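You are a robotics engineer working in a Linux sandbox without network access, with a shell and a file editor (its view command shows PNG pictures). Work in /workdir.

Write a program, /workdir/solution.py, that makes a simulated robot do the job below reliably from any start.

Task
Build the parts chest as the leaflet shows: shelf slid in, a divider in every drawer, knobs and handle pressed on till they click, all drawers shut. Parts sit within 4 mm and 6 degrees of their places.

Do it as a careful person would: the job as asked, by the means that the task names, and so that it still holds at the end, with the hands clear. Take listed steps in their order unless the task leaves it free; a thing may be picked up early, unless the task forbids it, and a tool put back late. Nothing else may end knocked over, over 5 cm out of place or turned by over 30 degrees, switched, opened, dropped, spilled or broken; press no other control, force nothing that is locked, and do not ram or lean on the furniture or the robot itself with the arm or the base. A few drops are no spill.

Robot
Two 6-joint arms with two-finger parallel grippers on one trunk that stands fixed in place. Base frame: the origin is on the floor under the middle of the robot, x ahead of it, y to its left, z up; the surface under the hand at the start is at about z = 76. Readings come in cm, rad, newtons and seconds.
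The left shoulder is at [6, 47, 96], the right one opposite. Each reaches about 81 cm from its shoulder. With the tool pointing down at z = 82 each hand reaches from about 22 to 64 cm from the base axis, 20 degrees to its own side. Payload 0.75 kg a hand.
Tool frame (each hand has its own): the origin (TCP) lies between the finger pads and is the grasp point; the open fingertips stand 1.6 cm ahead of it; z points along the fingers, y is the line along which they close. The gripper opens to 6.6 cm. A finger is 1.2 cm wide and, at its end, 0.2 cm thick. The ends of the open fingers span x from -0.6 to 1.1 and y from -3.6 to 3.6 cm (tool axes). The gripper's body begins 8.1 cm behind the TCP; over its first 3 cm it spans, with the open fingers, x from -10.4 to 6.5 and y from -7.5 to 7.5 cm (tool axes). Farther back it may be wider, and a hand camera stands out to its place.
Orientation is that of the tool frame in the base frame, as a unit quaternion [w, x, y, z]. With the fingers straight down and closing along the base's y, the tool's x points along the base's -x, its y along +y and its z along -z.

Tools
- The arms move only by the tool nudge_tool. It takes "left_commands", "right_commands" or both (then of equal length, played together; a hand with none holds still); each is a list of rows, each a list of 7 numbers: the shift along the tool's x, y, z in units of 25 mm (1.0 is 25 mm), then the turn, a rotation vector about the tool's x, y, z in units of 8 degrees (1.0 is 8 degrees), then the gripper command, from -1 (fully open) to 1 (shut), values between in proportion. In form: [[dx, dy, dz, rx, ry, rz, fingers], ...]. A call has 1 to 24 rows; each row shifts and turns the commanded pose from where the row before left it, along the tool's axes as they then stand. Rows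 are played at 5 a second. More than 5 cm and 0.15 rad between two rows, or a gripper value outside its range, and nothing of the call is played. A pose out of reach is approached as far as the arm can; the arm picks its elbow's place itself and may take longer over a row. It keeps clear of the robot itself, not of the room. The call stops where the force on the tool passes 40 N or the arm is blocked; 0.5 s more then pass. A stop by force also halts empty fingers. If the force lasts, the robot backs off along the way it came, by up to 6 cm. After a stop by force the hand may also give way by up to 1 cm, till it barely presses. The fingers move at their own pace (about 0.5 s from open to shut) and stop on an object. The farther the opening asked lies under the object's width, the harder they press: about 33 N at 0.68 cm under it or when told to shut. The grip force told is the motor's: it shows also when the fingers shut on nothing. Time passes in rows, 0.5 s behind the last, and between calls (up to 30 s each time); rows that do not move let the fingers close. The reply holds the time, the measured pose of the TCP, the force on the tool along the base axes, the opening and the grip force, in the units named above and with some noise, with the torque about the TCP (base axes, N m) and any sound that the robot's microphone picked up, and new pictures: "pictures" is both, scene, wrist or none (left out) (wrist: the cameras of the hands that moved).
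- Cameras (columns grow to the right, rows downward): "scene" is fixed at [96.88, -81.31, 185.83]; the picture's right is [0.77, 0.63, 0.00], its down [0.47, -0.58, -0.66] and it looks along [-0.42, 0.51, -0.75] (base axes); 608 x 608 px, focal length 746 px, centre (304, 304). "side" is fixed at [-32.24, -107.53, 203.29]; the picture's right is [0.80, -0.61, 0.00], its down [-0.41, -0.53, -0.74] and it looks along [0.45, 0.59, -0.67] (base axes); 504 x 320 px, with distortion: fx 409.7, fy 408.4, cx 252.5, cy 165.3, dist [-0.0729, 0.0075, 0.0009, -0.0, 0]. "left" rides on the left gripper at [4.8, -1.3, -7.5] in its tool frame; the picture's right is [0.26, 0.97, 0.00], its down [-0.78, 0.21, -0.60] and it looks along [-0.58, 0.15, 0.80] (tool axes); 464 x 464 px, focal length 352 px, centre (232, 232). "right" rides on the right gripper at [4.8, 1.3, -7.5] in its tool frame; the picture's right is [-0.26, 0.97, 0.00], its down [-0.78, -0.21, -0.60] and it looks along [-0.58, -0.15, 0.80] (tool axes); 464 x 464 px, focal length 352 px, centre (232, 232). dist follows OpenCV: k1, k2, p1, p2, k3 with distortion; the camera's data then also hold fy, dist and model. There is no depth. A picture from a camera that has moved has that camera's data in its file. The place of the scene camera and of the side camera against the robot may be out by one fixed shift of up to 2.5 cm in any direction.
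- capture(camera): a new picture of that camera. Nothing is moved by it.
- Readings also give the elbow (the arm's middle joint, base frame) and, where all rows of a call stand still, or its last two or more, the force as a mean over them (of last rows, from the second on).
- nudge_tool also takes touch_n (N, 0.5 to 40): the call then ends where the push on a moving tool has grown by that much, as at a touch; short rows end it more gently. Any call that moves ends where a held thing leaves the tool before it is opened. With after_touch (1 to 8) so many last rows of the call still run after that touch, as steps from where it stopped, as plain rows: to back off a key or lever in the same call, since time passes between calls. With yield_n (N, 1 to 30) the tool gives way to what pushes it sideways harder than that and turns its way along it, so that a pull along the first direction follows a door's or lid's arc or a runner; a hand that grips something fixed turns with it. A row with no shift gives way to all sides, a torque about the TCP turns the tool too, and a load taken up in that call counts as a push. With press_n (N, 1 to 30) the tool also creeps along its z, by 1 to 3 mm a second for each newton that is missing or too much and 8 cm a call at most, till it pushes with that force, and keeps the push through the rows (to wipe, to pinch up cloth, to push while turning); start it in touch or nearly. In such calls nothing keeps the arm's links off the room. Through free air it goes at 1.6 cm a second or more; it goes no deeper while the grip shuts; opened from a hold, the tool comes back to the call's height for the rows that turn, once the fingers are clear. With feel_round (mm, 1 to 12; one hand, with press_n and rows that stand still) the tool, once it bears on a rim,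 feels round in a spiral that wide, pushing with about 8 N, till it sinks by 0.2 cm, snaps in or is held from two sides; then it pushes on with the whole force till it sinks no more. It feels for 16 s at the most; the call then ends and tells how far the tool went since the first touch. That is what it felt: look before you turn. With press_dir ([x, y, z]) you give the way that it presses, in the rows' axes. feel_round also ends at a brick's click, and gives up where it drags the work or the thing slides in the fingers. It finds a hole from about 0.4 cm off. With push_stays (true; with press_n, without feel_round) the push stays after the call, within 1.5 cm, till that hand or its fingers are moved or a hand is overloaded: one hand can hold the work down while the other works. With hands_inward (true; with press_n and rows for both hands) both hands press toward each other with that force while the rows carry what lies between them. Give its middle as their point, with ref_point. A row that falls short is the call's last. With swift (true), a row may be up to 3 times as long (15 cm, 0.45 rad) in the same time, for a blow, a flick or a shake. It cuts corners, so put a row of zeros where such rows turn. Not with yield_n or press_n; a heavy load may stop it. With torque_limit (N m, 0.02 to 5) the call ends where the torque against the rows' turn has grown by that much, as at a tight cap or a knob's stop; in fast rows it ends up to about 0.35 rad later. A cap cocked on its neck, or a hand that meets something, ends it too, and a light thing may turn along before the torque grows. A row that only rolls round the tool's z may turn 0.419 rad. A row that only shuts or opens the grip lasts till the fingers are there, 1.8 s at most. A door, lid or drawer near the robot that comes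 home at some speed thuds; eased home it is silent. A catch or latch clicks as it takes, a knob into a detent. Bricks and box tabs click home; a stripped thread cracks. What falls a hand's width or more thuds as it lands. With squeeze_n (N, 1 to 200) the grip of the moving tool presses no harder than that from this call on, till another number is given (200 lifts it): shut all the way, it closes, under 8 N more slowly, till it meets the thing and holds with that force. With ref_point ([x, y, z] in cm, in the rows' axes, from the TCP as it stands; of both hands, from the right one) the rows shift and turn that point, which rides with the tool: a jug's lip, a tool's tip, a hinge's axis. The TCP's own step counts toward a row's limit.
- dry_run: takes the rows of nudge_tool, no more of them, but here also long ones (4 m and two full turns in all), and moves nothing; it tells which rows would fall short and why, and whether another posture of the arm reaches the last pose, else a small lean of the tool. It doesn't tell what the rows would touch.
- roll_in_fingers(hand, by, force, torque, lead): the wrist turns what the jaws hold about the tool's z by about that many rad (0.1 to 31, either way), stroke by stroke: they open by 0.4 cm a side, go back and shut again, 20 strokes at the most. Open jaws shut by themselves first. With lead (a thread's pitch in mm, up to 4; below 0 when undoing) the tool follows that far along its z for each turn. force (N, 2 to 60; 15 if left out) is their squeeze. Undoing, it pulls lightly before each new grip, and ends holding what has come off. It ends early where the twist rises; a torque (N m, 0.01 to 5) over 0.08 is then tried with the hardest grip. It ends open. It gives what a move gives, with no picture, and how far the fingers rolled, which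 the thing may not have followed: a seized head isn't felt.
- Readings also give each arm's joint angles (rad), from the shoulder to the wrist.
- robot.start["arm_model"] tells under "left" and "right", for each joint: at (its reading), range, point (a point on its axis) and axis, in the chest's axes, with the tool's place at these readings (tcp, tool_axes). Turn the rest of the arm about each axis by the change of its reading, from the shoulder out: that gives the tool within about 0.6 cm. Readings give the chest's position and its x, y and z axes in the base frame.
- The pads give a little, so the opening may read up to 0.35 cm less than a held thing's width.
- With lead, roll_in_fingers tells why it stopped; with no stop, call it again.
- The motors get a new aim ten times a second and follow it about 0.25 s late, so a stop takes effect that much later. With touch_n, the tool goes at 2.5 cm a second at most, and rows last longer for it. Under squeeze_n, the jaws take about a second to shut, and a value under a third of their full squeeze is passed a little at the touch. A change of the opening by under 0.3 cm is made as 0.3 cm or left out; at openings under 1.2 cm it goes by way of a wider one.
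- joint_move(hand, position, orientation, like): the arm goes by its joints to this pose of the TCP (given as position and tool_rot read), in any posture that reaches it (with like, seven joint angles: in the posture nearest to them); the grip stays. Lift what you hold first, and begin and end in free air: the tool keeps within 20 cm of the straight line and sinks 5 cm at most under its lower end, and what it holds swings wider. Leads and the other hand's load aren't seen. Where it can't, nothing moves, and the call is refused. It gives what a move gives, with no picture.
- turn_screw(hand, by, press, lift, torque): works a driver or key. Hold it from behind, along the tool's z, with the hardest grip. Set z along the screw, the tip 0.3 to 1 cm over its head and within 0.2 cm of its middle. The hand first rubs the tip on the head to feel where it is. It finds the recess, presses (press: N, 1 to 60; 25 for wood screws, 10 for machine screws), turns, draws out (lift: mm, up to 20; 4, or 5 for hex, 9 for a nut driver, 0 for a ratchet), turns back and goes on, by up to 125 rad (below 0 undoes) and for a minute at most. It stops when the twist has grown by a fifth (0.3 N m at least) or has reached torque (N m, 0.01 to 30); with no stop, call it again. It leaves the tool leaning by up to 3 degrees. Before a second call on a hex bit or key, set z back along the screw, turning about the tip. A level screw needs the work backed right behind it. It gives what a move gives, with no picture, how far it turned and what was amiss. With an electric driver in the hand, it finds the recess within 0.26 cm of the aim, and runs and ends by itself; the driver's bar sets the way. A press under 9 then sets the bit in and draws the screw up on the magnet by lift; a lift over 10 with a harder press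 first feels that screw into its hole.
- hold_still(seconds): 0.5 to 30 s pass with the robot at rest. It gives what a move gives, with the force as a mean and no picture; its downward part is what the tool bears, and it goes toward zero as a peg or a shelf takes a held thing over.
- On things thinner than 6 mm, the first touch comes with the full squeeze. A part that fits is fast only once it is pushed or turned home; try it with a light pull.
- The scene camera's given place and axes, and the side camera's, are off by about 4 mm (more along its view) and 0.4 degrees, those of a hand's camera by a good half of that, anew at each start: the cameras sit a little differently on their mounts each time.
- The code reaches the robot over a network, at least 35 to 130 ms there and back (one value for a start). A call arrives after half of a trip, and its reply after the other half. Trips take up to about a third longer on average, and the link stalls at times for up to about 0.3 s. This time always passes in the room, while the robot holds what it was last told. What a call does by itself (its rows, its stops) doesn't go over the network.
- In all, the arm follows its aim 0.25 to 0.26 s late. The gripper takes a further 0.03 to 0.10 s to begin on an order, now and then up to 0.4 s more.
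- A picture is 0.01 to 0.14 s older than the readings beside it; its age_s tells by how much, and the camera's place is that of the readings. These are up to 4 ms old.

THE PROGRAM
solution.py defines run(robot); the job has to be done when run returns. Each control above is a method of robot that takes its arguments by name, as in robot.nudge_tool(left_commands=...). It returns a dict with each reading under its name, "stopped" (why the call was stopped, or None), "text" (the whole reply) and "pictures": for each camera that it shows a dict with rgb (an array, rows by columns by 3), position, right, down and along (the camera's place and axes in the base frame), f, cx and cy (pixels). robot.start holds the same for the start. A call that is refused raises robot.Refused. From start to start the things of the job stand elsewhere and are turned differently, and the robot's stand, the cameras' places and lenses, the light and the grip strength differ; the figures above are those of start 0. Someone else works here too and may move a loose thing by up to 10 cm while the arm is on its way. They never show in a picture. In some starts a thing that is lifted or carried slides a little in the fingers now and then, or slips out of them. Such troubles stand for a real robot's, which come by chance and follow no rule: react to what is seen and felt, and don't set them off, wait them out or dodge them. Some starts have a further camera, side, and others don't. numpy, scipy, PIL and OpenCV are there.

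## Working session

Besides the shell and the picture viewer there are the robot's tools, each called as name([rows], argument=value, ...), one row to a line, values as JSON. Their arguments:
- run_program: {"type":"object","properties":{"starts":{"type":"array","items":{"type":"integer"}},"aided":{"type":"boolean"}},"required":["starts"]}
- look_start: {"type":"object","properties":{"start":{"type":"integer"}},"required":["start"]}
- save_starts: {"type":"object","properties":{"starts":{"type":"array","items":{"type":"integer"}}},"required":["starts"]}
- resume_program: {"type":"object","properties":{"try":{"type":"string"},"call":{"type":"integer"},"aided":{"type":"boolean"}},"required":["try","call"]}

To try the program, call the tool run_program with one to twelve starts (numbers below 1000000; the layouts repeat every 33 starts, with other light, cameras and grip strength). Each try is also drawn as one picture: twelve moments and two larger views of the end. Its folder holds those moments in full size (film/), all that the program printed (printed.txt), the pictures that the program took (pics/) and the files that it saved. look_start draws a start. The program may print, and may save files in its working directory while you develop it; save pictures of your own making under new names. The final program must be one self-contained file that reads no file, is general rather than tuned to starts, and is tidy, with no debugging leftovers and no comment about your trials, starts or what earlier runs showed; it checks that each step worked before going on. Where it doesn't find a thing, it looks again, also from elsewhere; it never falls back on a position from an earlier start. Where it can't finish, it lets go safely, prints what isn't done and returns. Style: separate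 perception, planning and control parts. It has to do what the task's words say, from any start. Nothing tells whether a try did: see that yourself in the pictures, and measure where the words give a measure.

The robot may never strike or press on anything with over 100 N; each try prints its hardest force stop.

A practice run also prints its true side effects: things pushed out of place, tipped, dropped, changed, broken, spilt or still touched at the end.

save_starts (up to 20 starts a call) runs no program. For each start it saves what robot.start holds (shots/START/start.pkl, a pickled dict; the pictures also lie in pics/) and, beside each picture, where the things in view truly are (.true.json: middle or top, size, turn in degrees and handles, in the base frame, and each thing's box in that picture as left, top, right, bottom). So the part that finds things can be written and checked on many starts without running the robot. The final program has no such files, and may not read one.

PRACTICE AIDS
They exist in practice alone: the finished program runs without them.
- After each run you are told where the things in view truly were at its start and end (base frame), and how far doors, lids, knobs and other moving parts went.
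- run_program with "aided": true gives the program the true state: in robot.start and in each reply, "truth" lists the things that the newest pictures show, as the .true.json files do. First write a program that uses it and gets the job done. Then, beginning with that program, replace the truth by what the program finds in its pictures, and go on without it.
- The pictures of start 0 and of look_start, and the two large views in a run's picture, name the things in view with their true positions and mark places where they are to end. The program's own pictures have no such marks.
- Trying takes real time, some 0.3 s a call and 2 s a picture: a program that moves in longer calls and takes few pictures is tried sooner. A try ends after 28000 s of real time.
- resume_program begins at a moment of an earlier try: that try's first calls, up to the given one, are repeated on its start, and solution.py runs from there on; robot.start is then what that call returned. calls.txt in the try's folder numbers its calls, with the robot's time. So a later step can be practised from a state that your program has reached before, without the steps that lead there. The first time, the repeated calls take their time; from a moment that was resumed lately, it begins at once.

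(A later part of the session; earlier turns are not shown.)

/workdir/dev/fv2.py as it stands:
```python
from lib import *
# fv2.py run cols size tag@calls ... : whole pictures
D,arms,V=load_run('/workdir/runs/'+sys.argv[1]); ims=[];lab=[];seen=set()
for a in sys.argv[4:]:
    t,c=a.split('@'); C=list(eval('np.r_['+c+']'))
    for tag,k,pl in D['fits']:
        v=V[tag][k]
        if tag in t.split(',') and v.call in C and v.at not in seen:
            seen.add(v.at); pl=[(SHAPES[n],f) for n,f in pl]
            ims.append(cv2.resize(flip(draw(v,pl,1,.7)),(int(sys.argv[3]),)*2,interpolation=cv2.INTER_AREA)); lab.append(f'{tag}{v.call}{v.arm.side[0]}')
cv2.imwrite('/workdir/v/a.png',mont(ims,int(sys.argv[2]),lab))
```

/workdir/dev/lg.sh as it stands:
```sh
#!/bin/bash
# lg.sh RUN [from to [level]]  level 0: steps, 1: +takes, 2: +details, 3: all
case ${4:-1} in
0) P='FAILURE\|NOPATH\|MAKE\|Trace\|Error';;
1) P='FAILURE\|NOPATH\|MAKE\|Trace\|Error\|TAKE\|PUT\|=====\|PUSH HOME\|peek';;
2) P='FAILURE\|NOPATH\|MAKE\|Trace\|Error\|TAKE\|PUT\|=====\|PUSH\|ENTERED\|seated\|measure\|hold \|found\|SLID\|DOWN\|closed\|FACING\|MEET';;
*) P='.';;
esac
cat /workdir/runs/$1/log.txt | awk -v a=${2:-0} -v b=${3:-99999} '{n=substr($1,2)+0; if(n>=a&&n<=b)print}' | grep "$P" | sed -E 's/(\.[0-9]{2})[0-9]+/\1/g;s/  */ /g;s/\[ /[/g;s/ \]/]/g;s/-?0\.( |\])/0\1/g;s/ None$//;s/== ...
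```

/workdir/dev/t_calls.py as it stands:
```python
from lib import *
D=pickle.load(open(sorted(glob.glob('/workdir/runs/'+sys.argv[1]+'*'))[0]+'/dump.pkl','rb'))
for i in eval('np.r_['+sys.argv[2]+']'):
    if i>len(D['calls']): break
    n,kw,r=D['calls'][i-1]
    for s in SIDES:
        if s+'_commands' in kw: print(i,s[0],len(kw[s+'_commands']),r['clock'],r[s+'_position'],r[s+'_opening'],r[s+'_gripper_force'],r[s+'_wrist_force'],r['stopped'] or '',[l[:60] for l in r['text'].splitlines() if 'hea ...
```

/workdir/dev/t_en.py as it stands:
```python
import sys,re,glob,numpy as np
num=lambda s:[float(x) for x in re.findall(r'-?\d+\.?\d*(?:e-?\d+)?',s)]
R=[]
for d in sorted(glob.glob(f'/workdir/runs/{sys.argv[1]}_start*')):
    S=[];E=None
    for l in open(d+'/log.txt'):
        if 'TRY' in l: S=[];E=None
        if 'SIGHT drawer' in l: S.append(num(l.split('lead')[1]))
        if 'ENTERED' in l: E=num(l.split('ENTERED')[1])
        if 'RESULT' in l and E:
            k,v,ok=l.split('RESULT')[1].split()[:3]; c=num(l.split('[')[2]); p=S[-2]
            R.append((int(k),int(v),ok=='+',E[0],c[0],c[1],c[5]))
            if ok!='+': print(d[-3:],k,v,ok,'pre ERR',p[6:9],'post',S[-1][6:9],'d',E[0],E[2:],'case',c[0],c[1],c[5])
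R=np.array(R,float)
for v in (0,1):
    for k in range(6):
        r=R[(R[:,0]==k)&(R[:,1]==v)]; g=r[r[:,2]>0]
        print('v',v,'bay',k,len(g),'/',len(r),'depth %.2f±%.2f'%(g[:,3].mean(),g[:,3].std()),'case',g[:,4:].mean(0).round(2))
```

run_program(starts=[233,235,243,240,248,250,252,255,258,260], aided=true)

```text
start 233: the program ran to its end; ended at 942 s after 579 calls; force stops 0; side effects: none; picture: runs/031_start233/film.png
truly, at the start (base frame, cm): chest case middle [58.9, -3.3, 81.3], turned -88.0 degrees; ribbed shelf middle [69.6, -34.3, 78.0], turned -153.0 degrees; small steel drawer middle [41.8, 31.2, 77.8], turned -77.0 degrees; drawer divider middle [52.4, -27.6, 78.4], turned -89.0 degrees; small steel drawer middle [47.7, 22.8, 77.8], turned -96.0 degrees; drawer divider middle [52.5, -30.8, 78.4], turned -89.0 degrees; small steel drawer middle [47.8, 11.3, 77.8], turned -91.0 degrees; drawer divider middle [52.5, -34.0, 78.4], turned -89.0 degrees; small steel drawer middle [54.7, 34.6, 77.8], turned -91.0 degrees; drawer divider middle [52.5, -37.2, 78.4], turned -89.0 degrees; small steel drawer middle [60.5, 23.4, 77.8], turned -84.0 degrees; drawer divider middle [52.6, -40.4, 78.4], turned -89.0 degrees; small steel drawer middle [61.6, 10.2, 77.8], turned -88.0 degrees; drawer divider middle [52.6, -43.6, 78.4], turned -89.0 degrees; red knob middle [46.0, -55.5, 76.8], turned 151.0 degrees; red knob middle [65.1, -21.9, 76.9], turned 61.0 degrees
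truly, at the end (base frame, cm): chest case middle [50.4, 5.1, 81.3], turned -81.0 degrees; ribbed shelf middle [50.4, 5.1, 82.2], turned -81.0 degrees; small steel drawer middle [41.8, 31.2, 77.8], turned -77.0 degrees; drawer divider middle [52.4, -27.6, 78.4], turned -89.0 degrees; small steel drawer middle [47.7, 22.8, 77.8], turned -96.0 degrees; drawer divider middle [52.5, -30.8, 78.4], turned -89.0 degrees; small steel drawer middle [44.0, 40.0, 77.8], turned 90.0 degrees; drawer divider middle [52.5, -34.0, 78.4], turned -89.0 degrees; small steel drawer middle [54.7, 34.6, 77.8], turned -91.0 degrees; drawer divider middle [52.5, -37.2, 78.4], turned -89.0 degrees; small steel drawer middle [40.2, 12.1, 77.8], turned 180.0 degrees; drawer divider middle [52.6, -40.4, 78.4], turned -89.0 degrees; small steel drawer middle [60.0, 18.3, 77.8], turned -90.0 degrees; drawer divider middle [52.6, -43.6, 78.4], turned -89.0 degrees; red knob middle [46.0, -55.5, 76.8], turned 151.0 degrees; red knob middle [65.1, -21.9, 76.9], turned 61.0 degrees
['++++++++', '++++++++']

start 235: the program ran to its end; ended at 740 s after 536 calls; force stops 0; side effects: none; picture: runs/031_start235/film.png
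truly, at the start (base frame, cm): chest case middle [58.0, 8.3, 81.3], turned -93.0 degrees; ribbed shelf middle [68.7, -25.1, 77.9], turned 91.0 degrees; small steel drawer middle [45.0, 43.2, 77.8], turned -83.0 degrees; drawer divider middle [52.2, -16.2, 78.4], turned -97.0 degrees; small steel drawer middle [41.6, 32.0, 77.8], turned -90.0 degrees; drawer divider middle [51.8, -19.4, 78.4], turned -97.0 degrees; small steel drawer middle [42.5, 22.5, 77.8], turned -68.0 degrees; drawer divider middle [51.4, -22.6, 78.4], turned -97.0 degrees; small steel drawer middle [65.5, 43.7, 77.8], turned -67.0 degrees; drawer divider middle [51.0, -25.7, 78.4], turned -97.0 degrees; small steel drawer middle [57.3, 32.4, 77.8], turned -80.0 degrees; drawer divider middle [50.6, -28.9, 78.4], turned -97.0 degrees; small steel drawer middle [55.7, 23.7, 77.8], turned -80.0 degrees; drawer divider middle [50.2, -32.1, 78.4], turned -97.0 degrees; red knob middle [44.5, -7.9, 76.8], turned -130.0 degrees; red knob middle [39.3, -7.3, 76.9], turned 95.0 degrees
truly, at the end (base frame, cm): chest case middle [53.3, 6.5, 81.3], turned -83.0 degrees; ribbed shelf middle [53.3, 6.5, 82.2], turned 97.0 degrees; small steel drawer middle [45.0, 43.2, 77.8], turned -83.0 degrees; drawer divider middle [52.2, -16.2, 78.4], turned -97.0 degrees; small steel drawer middle [41.6, 32.0, 77.8], turned -90.0 degrees; drawer divider middle [51.8, -19.4, 78.4], turned -97.0 degrees; small steel drawer middle [44.0, 21.4, 77.8], turned -91.0 degrees; drawer divider middle [51.4, -22.6, 78.4], turned -97.0 degrees; small steel drawer middle [65.5, 43.7, 77.8], turned -67.0 degrees; drawer divider middle [51.0, -25.7, 78.4], turned -97.0 degrees; small steel drawer middle [57.3, 32.4, 77.8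], turned -80.0 degrees; drawer divider middle [50.6, -28.9, 78.4], turned -97.0 degrees; small steel drawer middle [55.7, 23.7, 77.8], turned -80.0 degrees; drawer divider middle [50.2, -32.1, 78.4], turned -97.0 degrees; red knob middle [44.5, -7.9, 76.8], turned -130.0 degrees; red knob middle [39.3, -7.3, 76.9], turned 95.0 degrees
['+++-++++', '++++++++']

start 243: the program ran to its end; ended at 888 s after 548 calls; force stops 0; side effects: none; picture: runs/031_start243/film.png
truly, at the start (base frame, cm): chest case middle [53.9, -5.8, 81.3], turned -123.0 degrees; ribbed shelf middle [64.4, -42.1, 78.3], turned 89.0 degrees; small steel drawer middle [47.1, 28.8, 77.8], turned -92.0 degrees; drawer divider middle [53.0, -26.8, 78.4], turned -88.0 degrees; small steel drawer middle [47.2, 21.4, 77.8], turned -91.0 degrees; drawer divider middle [53.1, -30.0, 78.4], turned -88.0 degrees; small steel drawer middle [46.5, 9.7, 77.8], turned -72.0 degrees; drawer divider middle [53.2, -33.2, 78.4], turned -88.0 degrees; small steel drawer middle [66.7, 33.1, 77.8], turned -77.0 degrees; drawer divider middle [53.3, -36.4, 78.4], turned -88.0 degrees; small steel drawer middle [58.9, 20.6, 77.8], turned -92.0 degrees; drawer divider middle [53.4, -39.6, 78.4], turned -88.0 degrees; small steel drawer middle [58.8, 13.1, 77.8], turned -88.0 degrees; drawer divider middle [53.5, -42.8, 78.4], turned -88.0 degrees; red knob middle [36.4, -45.5, 76.8], turned 109.0 degrees; red knob middle [46.6, -50.8, 76.8], turned 89.0 degrees
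truly, at the end (base frame, cm): chest case middle [48.7, 26.6, 81.3], turned -44.0 degrees; ribbed shelf middle [48.8, 26.5, 82.2], turned 136.0 degrees; small steel drawer middle [64.0, -21.5, 77.8], turned -30.0 degrees; drawer divider middle [53.0, -26.8, 78.4], turned -88.0 degrees; small steel drawer middle [42.9, 60.3, 77.8], turned -29.0 degrees; drawer divider middle [53.1, -30.0, 78.4], turned -88.0 degrees; small steel drawer middle [52.2, -55.5, 77.8], turned -29.0 degrees; drawer divider middle [53.2, -33.2, 78.4], turned -88.0 degrees; small steel drawer middle [66.7, 33.1, 77.8], turned -77.0 degrees; drawer divider middle [53.3, -36.4, 78.4], turned -88.0 degrees; small steel drawer middle [41.0, 42.2, 77.8], turned -179.0 degrees; drawer divider middle [53.4, -39.6, 78.4], turned -88.0 degrees; small steel drawer middle [60.9, 5.8, 77.8], turned -119.0 degrees; drawer divider middle [53.5, -42.8, 78.4], turned -88.0 degrees; red knob middle [36.4, -45.5, 76.8], turned 109.0 degrees; red knob middle [46.6, -50.8, 76.8], turned 89.0 degrees
['++++++++', '++++-+++']

start 240: the program ran to its end; ended at 971 s after 607 calls; force stops 0; side effects: none; picture: runs/031_start240/film.png
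truly, at the start (base frame, cm): chest case middle [54.8, -20.6, 81.3], turned -85.0 degrees; ribbed shelf middle [61.4, -43.8, 78.3], turned -88.0 degrees; small steel drawer middle [46.1, 20.9, 77.8], turned -86.0 degrees; drawer divider middle [51.8, -35.4, 78.4], turned -88.0 degrees; small steel drawer middle [42.6, 13.3, 77.8], turned -88.0 degrees; drawer divider middle [51.9, -38.6, 78.4], turned -88.0 degrees; small steel drawer middle [43.1, 3.2, 77.8], turned -99.0 degrees; drawer divider middle [52.0, -41.8, 78.4], turned -88.0 degrees; small steel drawer middle [59.2, 20.8, 77.8], turned -76.0 degrees; drawer divider middle [52.1, -45.0, 78.4], turned -88.0 degrees; small steel drawer middle [57.0, 12.4, 77.8], turned -92.0 degrees; drawer divider middle [52.2, -48.2, 78.4], turned -88.0 degrees; small steel drawer middle [60.5, -5.7, 77.8], turned -82.0 degrees; drawer divider middle [52.3, -51.4, 78.4], turned -88.0 degrees; red knob middle [46.0, -62.4, 76.8], turned -132.0 degrees; red knob middle [38.1, -53.4, 76.9], turned -40.0 degrees
truly, at the end (base frame, cm): chest case middle [47.1, 11.4, 81.3], turned -63.0 degrees; ribbed shelf middle [47.2, 11.3, 82.2], turned -63.0 degrees; small steel drawer middle [64.5, 30.0, 77.8], turned 90.0 degrees; drawer divider middle [51.8, -35.4, 78.4], turned -88.0 degrees; small steel drawer middle [44.0, 27.6, 77.8], turned 150.0 degrees; drawer divider middle [51.9, -38.6, 78.4], turned -88.0 degrees; small steel drawer middle [58.1, -28.2, 77.8], turned -31.0 degrees; drawer divider middle [52.0, -41.8, 78.4], turned -88.0 degrees; small steel drawer middle [59.2, 20.8, 77.8], turned -76.0 degrees; drawer divider middle [52.1, -45.0, 78.4], turned -88.0 degrees; small steel drawer middle [66.1, 16.0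, 77.8], turned -60.0 degrees; drawer divider middle [52.2, -48.2, 78.4], turned -88.0 degrees; small steel drawer middle [60.5, -5.7, 77.8], turned -82.0 degrees; drawer divider middle [52.3, -51.4, 78.4], turned -88.0 degrees; red knob middle [46.0, -62.4, 76.8], turned -132.0 degrees; red knob middle [38.1, -53.4, 76.9], turned -40.0 degrees
['++++++++', '++++-+-+']

start 248: the program ran to its end; ended at 673 s after 467 calls; force stops 0; side effects: none; picture: runs/031_start248/film.png
truly, at the start (base frame, cm): chest case middle [53.1, -6.0, 81.3], turned 100.0 degrees; ribbed shelf middle [67.4, -30.9, 77.8], turned -106.0 degrees; small steel drawer middle [44.4, 29.8, 77.8], turned -79.0 degrees; drawer divider middle [52.2, -25.5, 78.4], turned -90.0 degrees; small steel drawer middle [44.2, 21.2, 77.8], turned -89.0 degrees; drawer divider middle [52.2, -28.7, 78.4], turned -90.0 degrees; small steel drawer middle [44.1, 11.3, 77.8], turned -118.0 degrees; drawer divider middle [52.2, -31.9, 78.4], turned -90.0 degrees; small steel drawer middle [57.8, 31.9, 77.8], turned -68.0 degrees; drawer divider middle [52.2, -35.1, 78.4], turned -90.0 degrees; small steel drawer middle [59.8, 22.9, 77.8], turned -84.0 degrees; drawer divider middle [52.2, -38.3, 78.4], turned -90.0 degrees; small steel drawer middle [59.5, 14.6, 77.8], turned -81.0 degrees; drawer divider middle [52.2, -41.5, 78.4], turned -90.0 degrees; red knob middle [58.0, -20.8, 76.8], turned 176.0 degrees; red knob middle [47.0, -27.6, 76.8], turned -122.0 degrees
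truly, at the end (base frame, cm): chest case middle [49.1, 5.4, 81.3], turned -69.0 degrees; ribbed shelf middle [49.1, 5.4, 82.2], turned -70.0 degrees; small steel drawer middle [44.4, 29.8, 77.8], turned -79.0 degrees; drawer divider middle [52.2, -25.5, 78.4], turned -90.0 degrees; small steel drawer middle [41.7, 20.1, 77.8], turned -59.0 degrees; drawer divider middle [52.2, -28.7, 78.4], turned -90.0 degrees; small steel drawer middle [61.7, 40.1, 77.8], turned -120.0 degrees; drawer divider middle [52.2, -31.9, 78.4], turned -90.0 degrees; small steel drawer middle [57.8, 31.9, 77.8], turned -68.0 degrees; drawer divider middle [52.2, -35.1, 78.4], turned -90.0 degrees; small steel drawer middle [59.8, 22.9, 77.8], turned -84.0 degrees; drawer divider middle [52.2, -38.3, 78.4], turned -90.0 degrees; small steel drawer middle [59.5, 14.6, 77.8], turned -81.0 degrees; drawer divider middle [52.2, -41.5, 78.4], turned -90.0 degrees; red knob middle [58.0, -20.8, 76.8], turned 176.0 degrees; red knob middle [47.0, -27.6, 76.8], turned -122.0 degrees
['+++?++++', '-++?++++']

start 250: the program ran to its end; ended at 718 s after 505 calls; force stops 0; side effects: none; picture: runs/031_start250/film.png
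truly, at the start (base frame, cm): chest case middle [56.3, 4.3, 81.3], turned -114.0 degrees; ribbed shelf middle [70.8, -24.8, 77.8], turned 138.0 degrees; small steel drawer middle [42.2, 43.3, 77.8], turned -88.0 degrees; drawer divider middle [54.7, -12.7, 78.4], turned -98.0 degrees; small steel drawer middle [47.1, 31.4, 77.8], turned -98.0 degrees; drawer divider middle [54.2, -15.9, 78.4], turned -98.0 degrees; small steel drawer middle [41.8, 16.1, 77.8], turned -76.0 degrees; drawer divider middle [53.8, -19.1, 78.4], turned -98.0 degrees; small steel drawer middle [53.3, 40.2, 77.8], turned -85.0 degrees; drawer divider middle [53.3, -22.2, 78.4], turned -98.0 degrees; small steel drawer middle [58.9, 30.8, 77.8], turned -80.0 degrees; drawer divider middle [52.9, -25.4, 78.4], turned -98.0 degrees; small steel drawer middle [55.1, 20.0, 77.8], turned -87.0 degrees; drawer divider middle [52.4, -28.6, 78.4], turned -98.0 degrees; red knob middle [46.1, -45.3, 76.8], turned -89.0 degrees; red knob middle [37.8, -24.5, 76.8], turned -127.0 degrees
truly, at the end (base frame, cm): chest case middle [51.4, 58.7, 81.3], turned -117.0 degrees; ribbed shelf middle [51.4, 58.6, 82.2], turned 63.0 degrees; small steel drawer middle [42.2, 43.3, 77.8], turned -88.0 degrees; drawer divider middle [54.7, -12.7, 78.4], turned -98.0 degrees; small steel drawer middle [47.1, 31.4, 77.8], turned -98.0 degrees; drawer divider middle [54.2, -15.9, 78.4], turned -98.0 degrees; small steel drawer middle [41.8, 16.1, 77.8], turned -76.0 degrees; drawer divider middle [53.8, -19.1, 78.4], turned -98.0 degrees; small steel drawer middle [66.7, 39.0, 77.8], turned -89.0 degrees; drawer divider middle [53.3, -22.2, 78.4], turned -98.0 degrees; small steel drawer middle [58.9, 30.8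, 77.8], turned -80.0 degrees; drawer divider middle [52.9, -25.4, 78.4], turned -98.0 degrees; small steel drawer middle [56.7, 46.9, 77.8], turned -29.0 degrees; drawer divider middle [52.4, -28.6, 78.4], turned -98.0 degrees; red knob middle [46.1, -45.3, 76.8], turned -89.0 degrees; red knob middle [37.8, -24.5, 76.8], turned -127.0 degrees
['++++++++', '++++++++']

start 252: the program ran to its end; ended at 1100 s after 611 calls; force stops 0; side effects: none; picture: runs/031_start252/film.png
truly, at the start (base frame, cm): chest case middle [59.7, 8.1, 81.3], turned -10.0 degrees; ribbed shelf middle [76.9, -28.9, 77.7], turned -111.0 degrees; small steel drawer middle [51.3, 38.2, 77.8], turned -83.0 degrees; drawer divider middle [55.3, -18.8, 78.4], turned -75.0 degrees; small steel drawer middle [53.1, 29.4, 77.8], turned -93.0 degrees; drawer divider middle [56.1, -21.9, 78.4], turned -75.0 degrees; small steel drawer middle [47.4, 19.4, 77.8], turned -110.0 degrees; drawer divider middle [56.9, -24.9, 78.4], turned -75.0 degrees; small steel drawer middle [63.2, 37.8, 77.8], turned -70.0 degrees; drawer divider middle [57.8, -28.0, 78.4], turned -75.0 degrees; small steel drawer middle [64.8, 28.0, 77.8], turned -96.0 degrees; drawer divider middle [58.6, -31.1, 78.4], turned -75.0 degrees; small steel drawer middle [62.4, 19.3, 77.8], turned -78.0 degrees; drawer divider middle [59.5, -34.2, 78.4], turned -75.0 degrees; red knob middle [54.1, -8.3, 76.8], turned 164.0 degrees; red knob middle [59.5, -3.9, 76.8], turned -110.0 degrees
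truly, at the end (base frame, cm): chest case middle [58.1, 7.2, 81.3], turned -85.0 degrees; ribbed shelf middle [58.2, 7.1, 82.2], turned -85.0 degrees; small steel drawer middle [51.0, 39.5, 77.8], turned -69.0 degrees; drawer divider middle [55.3, -18.8, 78.4], turned -75.0 degrees; small steel drawer middle [52.5, 33.5, 77.8], turned -55.0 degrees; drawer divider middle [56.1, -21.9, 78.4], turned -75.0 degrees; small steel drawer middle [64.5, 32.2, 77.8], turned 24.0 degrees; drawer divider middle [56.9, -24.9, 78.4], turned -75.0 degrees; small steel drawer middle [62.5, 39.2, 77.8], turned -69.0 degrees; drawer divider middle [57.8, -28.0, 78.4], turned -75.0 degrees; small steel drawer middle [67.0, 19.8, 77.8], turned -150.0 degrees; drawer divider middle [58.6, -31.1, 78.4], turned -75.0 degrees; small steel drawer middle [63.7, 41.4, 81.4], turned -91.0 degrees; drawer divider middle [59.5, -34.2, 78.4], turned -75.0 degrees; red knob middle [54.1, -8.3, 76.8], turned 164.0 degrees; red knob middle [47.4, -12.3, 76.8], turned -77.0 degrees
['+++-++++', '+++++-++']

start 255: the program ran to its end; ended at 865 s after 588 calls; force stops 0; side effects: none; picture: runs/031_start255/film.png
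truly, at the start (base frame, cm): chest case middle [52.6, -14.3, 81.3], turned 92.0 degrees; ribbed shelf middle [72.5, -44.1, 77.8], turned 144.0 degrees; small steel drawer middle [44.7, 22.7, 77.8], turned -54.0 degrees; drawer divider middle [54.1, -32.7, 78.4], turned -98.0 degrees; small steel drawer middle [43.0, 12.1, 77.8], turned -97.0 degrees; drawer divider middle [53.6, -35.9, 78.4], turned -98.0 degrees; small steel drawer middle [47.2, 0.2, 77.8], turned -101.0 degrees; drawer divider middle [53.2, -39.1, 78.4], turned -98.0 degrees; small steel drawer middle [59.4, 23.6, 77.8], turned -118.0 degrees; drawer divider middle [52.7, -42.2, 78.4], turned -98.0 degrees; small steel drawer middle [57.1, 12.5, 77.8], turned -71.0 degrees; drawer divider middle [52.3, -45.4, 78.4], turned -98.0 degrees; small steel drawer middle [58.3, 2.7, 77.8], turned -79.0 degrees; drawer divider middle [51.9, -48.6, 78.4], turned -98.0 degrees; red knob middle [54.2, -59.3, 76.8], turned 102.0 degrees; red knob middle [36.8, -53.2, 76.8], turned 172.0 degrees
truly, at the end (base frame, cm): chest case middle [50.6, 0.8, 81.3], turned -172.0 degrees; ribbed shelf middle [50.5, 0.8, 82.2], turned 9.0 degrees; small steel drawer middle [44.7, 22.7, 77.8], turned -54.0 degrees; drawer divider middle [54.1, -32.7, 78.4], turned -98.0 degrees; small steel drawer middle [65.6, -34.3, 77.8], turned 89.0 degrees; drawer divider middle [53.6, -35.9, 78.4], turned -98.0 degrees; small steel drawer middle [54.2, 31.7, 77.8], turned -60.0 degrees; drawer divider middle [53.2, -39.1, 78.4], turned -98.0 degrees; small steel drawer middle [59.4, 23.6, 77.8], turned -118.0 degrees; drawer divider middle [52.7, -42.2, 78.4], turned -98.0 degrees; small steel drawer middle [61.0, 15.3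, 77.8], turned -79.0 degrees; drawer divider middle [52.3, -45.4, 78.4], turned -98.0 degrees; small steel drawer middle [67.9, 25.8, 77.8], turned 0.0 degrees; drawer divider middle [51.9, -48.6, 78.4], turned -98.0 degrees; red knob middle [54.2, -59.3, 76.8], turned 102.0 degrees; red knob middle [36.8, -53.2, 76.8], turned 172.0 degrees
['++++++++', '++++++++']

start 258: the program ran to its end; ended at 939 s after 616 calls; force stops 0; side effects: none; picture: runs/031_start258/film.png
truly, at the start (base frame, cm): chest case middle [52.7, -6.8, 81.3], turned -94.0 degrees; ribbed shelf middle [68.4, -29.1, 77.9], turned -97.0 degrees; small steel drawer middle [46.8, 34.8, 77.8], turned -89.0 degrees; drawer divider middle [52.5, -20.6, 78.4], turned -96.0 degrees; small steel drawer middle [47.8, 26.2, 77.8], turned -81.0 degrees; drawer divider middle [52.2, -23.8, 78.4], turned -96.0 degrees; small steel drawer middle [41.5, 17.1, 77.8], turned -79.0 degrees; drawer divider middle [51.9, -26.9, 78.4], turned -96.0 degrees; small steel drawer middle [64.3, 37.8, 77.8], turned -55.0 degrees; drawer divider middle [51.5, -30.1, 78.4], turned -96.0 degrees; small steel drawer middle [59.8, 26.5, 77.8], turned -91.0 degrees; drawer divider middle [51.2, -33.3, 78.4], turned -96.0 degrees; small steel drawer middle [59.0, 14.8, 77.8], turned -67.0 degrees; drawer divider middle [50.9, -36.5, 78.4], turned -96.0 degrees; red knob middle [37.6, -33.5, 76.8], turned 148.0 degrees; red knob middle [41.7, -43.5, 76.9], turned -123.0 degrees
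truly, at the end (base frame, cm): chest case middle [50.3, 17.0, 81.3], turned -68.0 degrees; ribbed shelf middle [50.4, 16.9, 82.2], turned -68.0 degrees; small steel drawer middle [59.9, -42.0, 77.8], turned -30.0 degrees; drawer divider middle [52.5, -20.6, 78.4], turned -96.0 degrees; small steel drawer middle [46.0, -52.4, 77.8], turned 180.0 degrees; drawer divider middle [52.2, -23.8, 78.4], turned -96.0 degrees; small steel drawer middle [54.0, -58.1, 77.8], turned 150.0 degrees; drawer divider middle [51.9, -26.9, 78.4], turned -96.0 degrees; small steel drawer middle [64.3, 37.8, 77.8], turned -55.0 degrees; drawer divider middle [51.5, -30.1, 78.4], turned -96.0 degrees; small steel drawer middle [42.4, 33.5, 77.8], turned 180.0 degrees; drawer divider middle [51.2, -33.3, 78.4], turned -96.0 degrees; small steel drawer middle [65.6, 15.5, 77.8], turned 1.0 degrees; drawer divider middle [50.9, -36.5, 78.4], turned -96.0 degrees; red knob middle [37.6, -33.5, 76.8], turned 148.0 degrees; red knob middle [41.7, -43.5, 76.9], turned -123.0 degrees
['+++++-++', '++++++++']

start 260: the program ran to its end; ended at 985 s after 609 calls; force stops 0; side effects: none; picture: runs/031_start260/film.png
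truly, at the start (base frame, cm): chest case middle [54.2, 0.5, 81.3], turned -174.0 degrees; ribbed shelf middle [65.2, -47.3, 77.7], turned 98.0 degrees; small steel drawer middle [47.7, 34.7, 77.8], turned -57.0 degrees; drawer divider middle [52.8, -27.7, 78.4], turned -92.0 degrees; small steel drawer middle [46.1, 21.7, 77.8], turned -82.0 degrees; drawer divider middle [52.7, -30.9, 78.4], turned -92.0 degrees; small steel drawer middle [44.8, 12.0, 77.8], turned -81.0 degrees; drawer divider middle [52.6, -34.1, 78.4], turned -92.0 degrees; small steel drawer middle [65.7, 34.2, 77.8], turned -53.0 degrees; drawer divider middle [52.4, -37.3, 78.4], turned -92.0 degrees; small steel drawer middle [59.6, 22.4, 77.8], turned -77.0 degrees; drawer divider middle [52.3, -40.5, 78.4], turned -92.0 degrees; small steel drawer middle [57.8, 11.7, 77.8], turned -84.0 degrees; drawer divider middle [52.2, -43.7, 78.4], turned -92.0 degrees; red knob middle [37.4, -33.0, 76.8], turned -71.0 degrees; red knob middle [63.3, -9.6, 76.8], turned -174.0 degrees
truly, at the end (base frame, cm): chest case middle [48.7, 41.1, 81.3], turned -29.0 degrees; ribbed shelf middle [48.6, 41.1, 82.2], turned 152.0 degrees; small steel drawer middle [41.3, -52.0, 77.8], turned 180.0 degrees; drawer divider middle [52.8, -27.7, 78.4], turned -92.0 degrees; small steel drawer middle [39.6, -16.0, 77.8], turned -179.0 degrees; drawer divider middle [52.7, -30.9, 78.4], turned -92.0 degrees; small steel drawer middle [41.6, 55.9, 77.8], turned -180.0 degrees; drawer divider middle [52.6, -34.1, 78.4], turned -92.0 degrees; small steel drawer middle [65.7, 34.2, 77.8], turned -53.0 degrees; drawer divider middle [52.4, -37.3, 78.4], turned -92.0 degrees; small steel drawer middle [67.6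, 22.1, 77.8], turned -89.0 degrees; drawer divider middle [52.3, -40.5, 78.4], turned -92.0 degrees; small steel drawer middle [51.7, 57.9, 77.8], turned 0.0 degrees; drawer divider middle [52.2, -43.7, 78.4], turned -92.0 degrees; red knob middle [37.4, -33.0, 76.8], turned -71.0 degrees; red knob middle [63.3, -9.6, 76.8], turned -174.0 degrees
['++++++++', '++++++++']
```

```bash
cd /workdir/dev; python3 t_en.py 031; grep -h FAILURE ../runs/031*/log.txt | grep -v "does not go" | cut -c1-170; grep -c "" ../runs/031_start252/log.txt; W=130 ./lg.sh 031_start252 20 230 1 | head -70
```

```text
235 3 0 - pre ERR [-0.18, 0.0, 0.04] post [-0.21, 0.0, -0.0] d -0.4 [-0.07, 0.46] case 0.7 -0.16 4.49
240 5 1 - pre ERR [-0.19, 0.02, 0.08] post [-0.13, -0.11, -0.0] d 0.58 [-0.34, -0.24] case 0.06 0.02 -0.22
240 0 1 - pre ERR [-0.18, 0.01, -0.08] post [-0.26, 0.11, -0.02] d 0.22 [-0.11, 0.09] case 0.23 -0.08 2.26
243 5 1 - pre ERR [-0.31, -0.08, 0.06] post [-0.04, -0.04, 0.07] d 0.56 [-0.21, -0.12] case 0.27 0.02 -1.15
248 0 1 - pre ERR [-0.27, 0.15, -0.13] post [-0.19, 0.2, -0.04] d 0.3 [-0.07, 0.08] case 0.19 -0.06 1.21
248 3 0 ? pre ERR [-0.24, 0.02, -0.01] post [-0.17, -0.07, -0.04] d 1.15 [0.09, 0.06] case 0.0 0.0 0.0
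248 3 1 ? pre ERR [-0.24, 0.02, -0.01] post [-0.17, -0.07, -0.04] d 1.15 [0.09, 0.06] case 0.0 0.0 0.0
252 3 0 - pre ERR [-0.18, -0.11, 0.06] post [-0.15, 0.03, 0.1] d 0.58 [0.0, -0.12] case 0.02 -0.09 1.08
252 4 1 - pre ERR [0.03, 0.01, 0.06] post [0.04, 0.02, 0.07] d 0.19 [-0.13, -0.25] case 0.41 -0.09 2.43
258 4 0 - pre ERR [-0.08, 0.03, 0.02] post [0.02, -0.03, -0.04] d 0.06 [-0.01, -0.23] case 0.83 -0.08 2.58
v 0 bay 0 20 / 20 depth 1.02±0.12 case [0.02 0.01 0.05]
v 0 bay 1 10 / 10 depth 1.15±0.07 case [ 0.01 -0.11  0.22]
v 0 bay 2 20 / 20 depth 1.09±0.13 case [ 0.02 -0.1   0.25]
v 0 bay 3 7 / 10 depth 0.93±0.13 case [ 0.05 -0.12  0.91]
v 0 bay 4 9 / 10 depth 1.16±0.17 case [ 0.01 -0.06  0.17]
v 0 bay 5 10 / 10 depth 0.91±0.18 case [ 0.03  0.01 -0.65]
v 1 bay 0 18 / 20 depth 1.07±0.14 case [ 0.   -0.01  0.27]
v 1 bay 1 10 / 10 depth 1.16±0.15 case [-0.01 -0.09  0.16]
v 1 bay 2 20 / 20 depth 1.18±0.06 case [ 0.03 -0.07 -0.  ]
v 1 bay 3 9 / 10 depth 1.17±0.16 case [ 0.01 -0.1   0.37]
v 1 bay 4 9 / 10 depth 1.24±0.04 case [-0.02 -0.03 -0.06]
v 1 bay 5 8 / 10 depth 1.20±0.10 case [-0.08  0.05 -0.45]
[149] FAILURE the drawer has slid in the fingers entries>shift>make_room>shift>carry>take>check_hold  cpu33 w261
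[137] FAILURE the drawer is not where it was entries>shift>shift>carry>take>close_on>measure  cpu28 w265
[295] FAILURE no clear path for the left hand cpu38 w421
[297] FAILURE the left hand cannot reach [38.5 -5.  84.3] cpu38 w423
[224] FAILURE the drawer is not where it was entries>shift>make_room>shift>carry>put>measure  cpu66 w421
[130] FAILURE the drawer is not where it was entries>shift>shift>carry>take>close_on>measure  cpu22 w236
597
38 = fitting a shelf cpu15 w111
38 MAKE WAY knob
38 TAKE knob right [-0.45 -0.26 -0.28] 270 40 0.0 [58.33 -3.33 76.8 146.63 0]
55 PUT knob [46.1 -12. 76.8 180 0]
64 TAKE case left [0 4. 10.19] 270.0 35 0.0 [58.84 8.44 76. 80.77 0]
80 PUT case [58.1 2. 76. 30 0]
89 TAKE shelf right [-2.7 -2.79 0.86] 0 40 16 [76.19 -28.59 76.75 -20.99 7.05]
173 = pushing a shelf home cpu33 w311
173 PUSH HOME shelf right 0 36 0.0 1.28
179 PUSH HOME shelf right 0 36 0.0 1.32
180 = entries cpu34 w319
180 MAKE ROOM for case drawer
180 TAKE drawer left [2.3 0 1.4] 0 -20 0.0 [46.42 19.64 76. -19.9 0]
196 PUT drawer [64.1 32. 76. 120 0]
205 MAKE ROOM for case drawer
205 TAKE drawer left [0.5 0 1.4] 0 20 0.0 [61.36 19.62 76. 12.15 0]
217 PUT drawer [62.1 42. 76. 0 0]
224 FAILURE the drawer is not where it was entries>shift>make_room>shift>carry>put>measure cpu66 w421
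226 NOPATH left False p[62. 42. 86.] z[0.4 0 -0.9] q[-0.1 0.6 1.5 0.1 0.6 -0.2] clear[] gap69
226 NOPATH p[30 38. 104.] z[0 0 -1.] q[-0.4 -0.3 2. 0 1.5 -0.1] clear[1.4] gap60
```

```bash
cd /workdir/dev; W=150 ./lg.sh 031_start252 178 255 2 | grep -v confirm | head -70; python3 fv2.py 031_start252 4 330 h,m@205:225
```

```text
179 PUSH HOME shelf right 0 36 0.0 1.32
180 measure case [58.81 2.08 76.02 35.84 0.17] [0.05 0.01 0.03 0.19 -0.1 0.77] 0.93 77
180 seated shelf [-0.07 -0.07 0.1 0 0 0.22] 0.88 52 [0.03 -0.06 0.02]
180 = entries cpu34 w319
180 MAKE ROOM for case drawer
180 TAKE drawer left [2.3 0 1.4] 0 -20 0.0 [46.42 19.64 76. -19.9 0]
186 measure drawer [46.71 19.47 76.15 -20.06 0.05] [0.34 -0.06 0.15 0.04 -0.02 -0.17] 0.97 34
189 measure drawer [46.7 19.48 76.11 -20.07 0.02] [-0.02 0.01 0.11 -0.02 -0.01 -0.01] 1.0 33
194 closed 5.1
196 hold drawer [0.03 0.01 0.26 0.34 -0.29 0.03] 0.8 30 1
196 PUT drawer [64.1 32. 76. 120 0]
201 hold drawer [0.01 0 0.05 0.17 0.75 0.02] 0.8 30 4
205 measure drawer [64.42 32.13 76.09 119.61 0.01] [0.1 -0.03 0.09 -0.01 0.01 -0.39] 0.94 32
205 MAKE ROOM for case drawer
205 TAKE drawer left [0.5 0 1.4] 0 20 0.0 [61.36 19.62 76. 12.15 0]
206 measure drawer [61.35 19.55 76.08 12.22 0.04] [-0.03 -0.07 0.08 0.04 -0.01 0.07] 0.95 40
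209 measure drawer [61.51 19.58 76.01 12.34 0.23] [0.16 0 0.01 0.12 0.2 0.11] 0.98 47
214 closed 5.1
217 hold drawer [0.29 0.02 -0.02 0.43 0.24 0.11] 0.89 60 1
217 PUT drawer [62.1 42. 76. 0 0]
220 hold drawer [-0.08 0 0.02 -0.16 2.54 -0.2] 0.86 61 1
224 measure drawer [62.44 41.09 76.14 -0.57 0.04] [-1.44 -0.68 0.14 0.01 -0.04 -0.34] 0.58 45
224 FAILURE the drawer is not where it was entries>shift>make_room>shift>carry>put>measure cpu66 w421
226 NOPATH left False p[62. 42. 86.] z[0.4 0 -0.9] q[-0.1 0.6 1.5 0.1 0.6 -0.2] clear[] gap69
226 NOPATH p[30 38. 104.] z[0 0 -1.] q[-0.4 -0.3 2. 0 1.5 -0.1] clear[1.4] gap60
252 found drawer [72.9 31.63 76. -18.1 0] [9.06 -10.1 0 0 0 -17.87]
```

View /workdir/v/a.png

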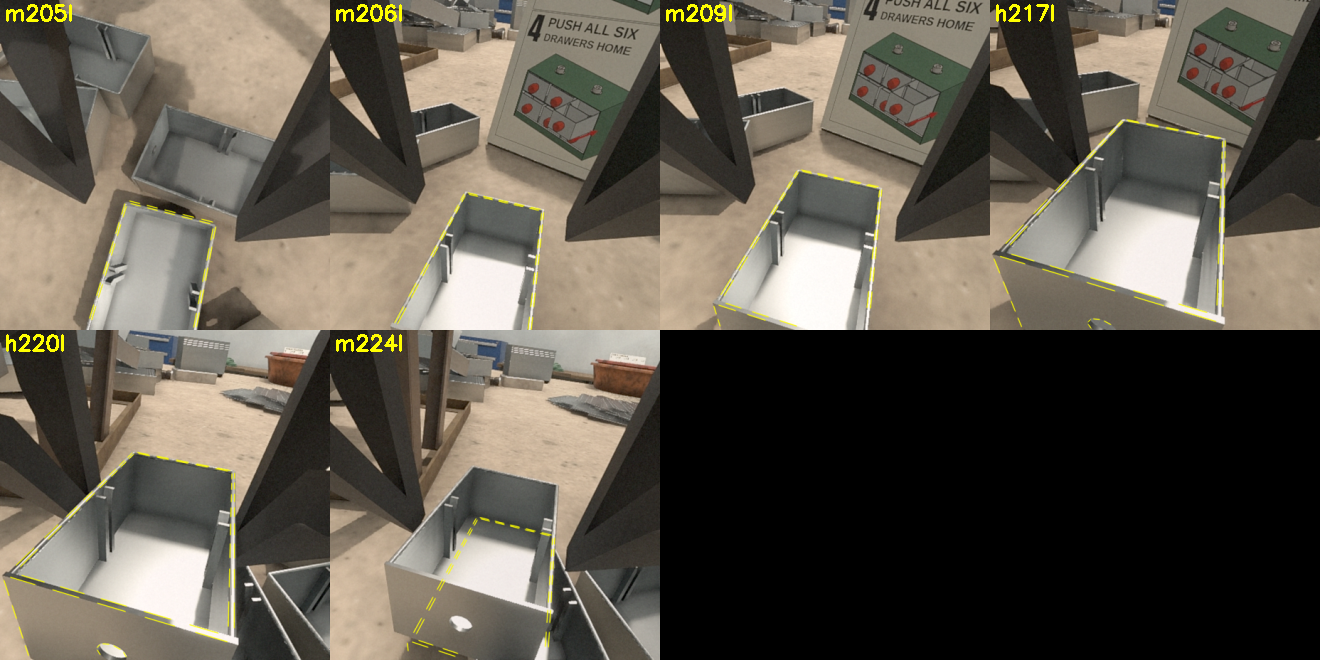

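```bash
cd /workdir/dev; grep -E "found drawer|drawers|confirm drawer" ../runs/031_start252/log.txt | cut -c1-260 | head -40; python3 t_calls.py 031_start252 196:203 | cut -c1-200; cat top.py | head -20
```

```text
[20] drawers [(array([61.36, 19.61, 76.  , 12.33,  0.  ]), 0.98, 344), (array([ 46.45,  19.63,  76.  , -19.79,   0.  ]), 0.92, 267), (array([ 35.77, -77.14,  78.6 ,  -0.06,  90.  ]), 0.67, 83), (array([60.23, 20.64, 78.6 , 15.26, 90.  ]), 0.63, 256)]
[20] found drawer [61.36 19.61 76.   12.33  0.  ] None
[20] found drawer [ 46.45  19.63  76.   -19.79   0.  ] None
[32] confirm drawer [ 0.04 -0.    0.    0.    0.   -0.05] 0.94 269
[32] confirm drawer [-0.    0.    0.    0.    0.   -0.02] 0.92 268
[32] drawers [(array([ 35.77, -77.14,  78.6 ,  -0.12,  90.  ]), 0.67, 83), (array([ 35.72, -73.52,  78.6 ,   0.9 ,  90.  ]), 0.62, 56), (array([76.57, -5.5 , 78.6 , 81.71, 90.  ]), 0.6, 233), (array([58.65, 19.27, 80.16, 12.86, 90.  ]), 0.56, 289)]
[159] confirm drawer [-0.03  0.01  0.    0.    0.   -0.15] 0.94 344
[159] confirm drawer [-0.03 -0.01  0.    0.    0.   -0.12] 0.93 311
[159] drawers [(array([76.31, -7.54, 78.6 , 81.21, 90.  ]), 0.55, 299), (array([72.85, -6.53, 78.6 , 82.09, 90.  ]), 0.53, 201), (array([ 75.37,  14.74,  80.16, -11.97,  90.  ]), 0.49, 351), (array([ 71.83,  15.49,  80.16, -12.44,  90.  ]), 0.49, 264)]
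[170] confirm drawer [-0.    0.    0.    0.    0.    0.01] 0.94 344
[170] confirm drawer [-0.   -0.    0.    0.    0.    0.03] 0.9 242
[170] drawers [(array([76.27, -7.57, 78.6 , 79.35, 90.  ]), 0.51, 277), (array([71.92, -7.48, 78.6 , 82.86, 90.  ]), 0.48, 194), (array([ 70.84,  -5.19,  80.16, -29.02,  90.  ]), 0.45, 228), (array([ 74.04,  -7.57,  80.16, -16.01,  90.  ]), 0.38, 305)]
[252] confirm drawer [0.1  0.08 0.   0.   0.   1.1 ] 0.9 360
[252] drawers [(array([ 72.9 ,  31.63,  76.  , -18.1 ,   0.  ]), 0.91, 302), (array([76.64, -5.34, 78.6 , 82.93, 90.  ]), 0.63, 307), (array([73.09, -4.95, 78.6 , 83.82, 90.  ]), 0.6, 208), (array([ 72.84,  32.69,  78.6 , -18.86,  90.  ]), 0.55, 273)]
[252] found drawer [ 72.9   31.63  76.   -18.1    0.  ] [  9.06 -10.1    0.     0.     0.   -17.87]
[263] confirm drawer [ 0.   -0.    0.    0.    0.    0.05] 0.9 360
[263] confirm drawer [ 0.   0.   0.   0.   0.  -0.1] 0.92 280
[263] drawers [(array([75.49, -7.85, 78.6 , 66.4 , 90.  ]), 0.44, 280), (array([71.38, -6.77, 78.6 , 67.88, 90.  ]), 0.42, 196), (array([ 70.29,  -5.92,  80.16, -33.87,  90.  ]), 0.4, 202), (array([ 72.38,  -7.53,  80.16, -14.86,  90.  ]), 0.39, 274)]
196 l 1 486.4 [50.78, 17.39, 80.91] 5.1 29.9 [-0.1, -0.6, -3.3]  
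197 l 2 488.0 [50.82, 17.31, 81.25] 5.1 30.0 [-14.0, 7.3, -0.4]  
198 l 24 493.4 [61.9, 34.29, 80.79] 5.1 29.9 [11.5, -1.4, -3.8]  
199 l 3 494.7 [62.72, 34.7, 80.91] 5.1 30.0 [9.6, -1.2, -3.2]  
200 l 2 495.7 [63.03, 34.71, 81.21] 5.1 30.0 [-10.3, 1.1, 2.0]  
201 l 3 496.9 [63.11, 34.54, 80.82] 5.1 30.2 [-10.7, 1.5, 0.8]  
202 l 3 498.4 [63.43, 34.63, 79.73] 5.1 30.1 [-9.8, 1.1, 2.7]  
from lib import *
# top.py x0,y0,x1,y1 height RUN@call ... : top mosaic of the tour that ended near a call
x0,y0,x1,y1=eval(sys.argv[1]); h=float(sys.argv[2]); ims=[];lab=[]
for a in sys.argv[3:]:
    r,c=a.split('@'); D,arms,V=load_run('/workdir/runs/'+r)
    cs=sorted({v.call for v in V['tour']},key=lambda k:abs(k-int(c)))[0]; W=[v for v in V['tour'] if v.call==cs]
    cell=max(x1-x0,y1-y0)/420; size=(int((x1-x0)/cell),int((y1-y0)/cell)); tot=np.zeros((size[1],size[0],3)); wt=np.zeros(size[::-1])+1e-12
    P=np.array([x0,y0])+cell*np.stack(np.meshgrid(*map(np.arange,size)),-1)
    for v in W:
        H=v.level_homography((x0,y0),cell,76+h); m=warp(v.clear,H,size)*(v.project(np.dstack([P,np.full(P.shape[:2],76+h)]))[1]>1)
        w=m*(20/np.maximum(np.hypot(np.linalg.norm(P-v.camera[:2,3],axis=2),15),1))**14
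        tot+=w[...,None]*warp(v.rgb,H,size); wt+=w
    im=(tot/wt[...,None]).astype(np.uint8)[...,::-1]
    ims.append(np.ascontiguousarray(im.transpose(1,0,2)[::-1,::-1])); lab.append(a[9:])
cv2.imwrite('/workdir/v/a.png',mont(ims,3,lab))
```

```bash
cd /workdir/dev; grep -E "^\[(20|12|1[0-9])\]" ../runs/031_start252/log.txt | cut -c1-150 | head -30; grep -h "found leaflet" ../runs/0{28,29,30,31}*/log.txt | cut -c1-80 | awk '{print $4,$5,$6,$7,$8}' | tr '\n' ';'; python3 top.py 30,-60,100,70 0.3 031_start252@20
```

```text
[20] calibration 0.04985572539951772 4672
[20] found leaflet [30.27 45.45 76.   -1.62 22.  ] None
[20] found case [58.87  8.44 76.   80.81  0.  ] None
[20] found long strip [ 47.5  -28.27  76.     0.31   0.  ] None
[20] found rack [ 56.89 -26.21  76.    15.44   0.  ] None
[20] found short strip [45.65  0.25 76.    0.23  0.  ] None
[20] found divider [ 56.33 -24.8   76.8  105.48   0.  ] None
[20] found divider [ 57.18 -27.89  76.8  106.03   0.  ] None
[20] found divider [ 58.77 -33.9   76.8  105.51   0.  ] None
[20] found divider [ 55.39 -21.58  76.8  105.43   0.  ] None
[20] found divider [ 58.03 -30.97  76.8  105.5    0.  ] None
[20] found divider [ 54.52 -18.5   76.8  105.45   0.  ] None
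[20] drawers [(array([61.36, 19.61, 76.  , 12.33,  0.  ]), 0.98, 344), (array([ 46.45,  19.63,  76.  , -19.79,   0.  ]), 0.92, 267), (array([ 35.77, -
[20] found drawer [61.36 19.61 76.   12.33  0.  ] None
[20] found drawer [ 46.45  19.63  76.   -19.79   0.  ] None
[20] found shelf [ 76.19 -28.59  76.75 -20.99   7.05] None
[20] found rest [ 67.1 -28.4  76.   -5.    0. ] None
[20] found knob [41.03 -3.9  76.8  14.94  0.  ] None
[20] found knob [ 53.36  -8.37  76.8  -88.61   0.  ] None
[20] found knob [ 58.4   -3.38  76.8  147.01   0.  ] None
[20] found knob [  65.26   -7.73   76.8  -121.91    0.  ] None
[20] found knob [  40.96  -20.89   76.8  -119.03    0.  ] None
[20] found knob [  64.14  -45.04   76.8  -174.06    0.  ] None
[20] handles [(array([ 69.61, -27.32,  76.7 , 167.04,   0.  ]), 0.61, 248)]
[69.69 -2.59 76. 13.44 22.;[68.59 -9.54 76. 2.79 22.;[71.21 3.97 76. 2.13 22.;[70.3 -2.72 76. 15.47 22.;[ 70.75 1.63 76. -12.;[70.07 3.64 76. 1.08 22.;[67.44 4.6 76. -6.62 22.;[69.5 -7.65 76. -4.45 22.;[69.69 0.4 76. 11.99 22.;[ 69.93 14.67 76. -13.13;[70.18 6.81 76. -4.02 22.;[74.25 6.54 76. -7.29 22.;[67.4 9.77 76. 1.9 22.;[69.48 -7.6 76. -4.44 22.;[71.29 -2.33 76. -0.89 22.;[69.43 6. 76. 4.74 22.;[67.94 14.19 76. 11.38 22.;[69.62 0.32 76. 11.84 22.;[66.29 -3.22 76. 2.73 22.;[ 71.35 -10.68 76. 10.16;[67.04 9.69 76. 4.98 22.;[ 69.89 14.64 76. -13.15;[71.27 4.01 76. 2.01 22.;[70.06 3.71 76. 1.2 22.;[69.4 -7.73 76. -4.69 22.;[71.28 -2.29 76. -0.94 22.;[67.78 14.22 76. 11.4 22.;[69.35 0.01 76. 11.67 22.;[ 71.35 -10.76 76. 10.21;[67.89 -7.7 76. -2.56 22.;[67.8 7.36 76. 2.31 22.;[67.06 5.87 76. -5.41 22.;[70.34 1.15 76. 2.21 22.;[ 69.93 14.61 76. -13.13;[71.34 -2.3 76. -0.93 22.;[67.9 14.18 76. 11.39 22.;[67.87 -7.68 76. -2.54 22.;[66.99 5.87 76. -5.37 22.;[67.7 4. 76. -2.6 22.;[67.88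 10.54 76. -6.53 22.;[30.27 45.45 76. -1.62 22.;[30.44 45.85 76. -0.34 22.;[30.93 45.6 76. -1.99 22.;[68.22 -2.54 76. -4.67 22.;[71.36 3.9 76. 2.06 22.;[ 70.76 1.65 76. -11.99;
```

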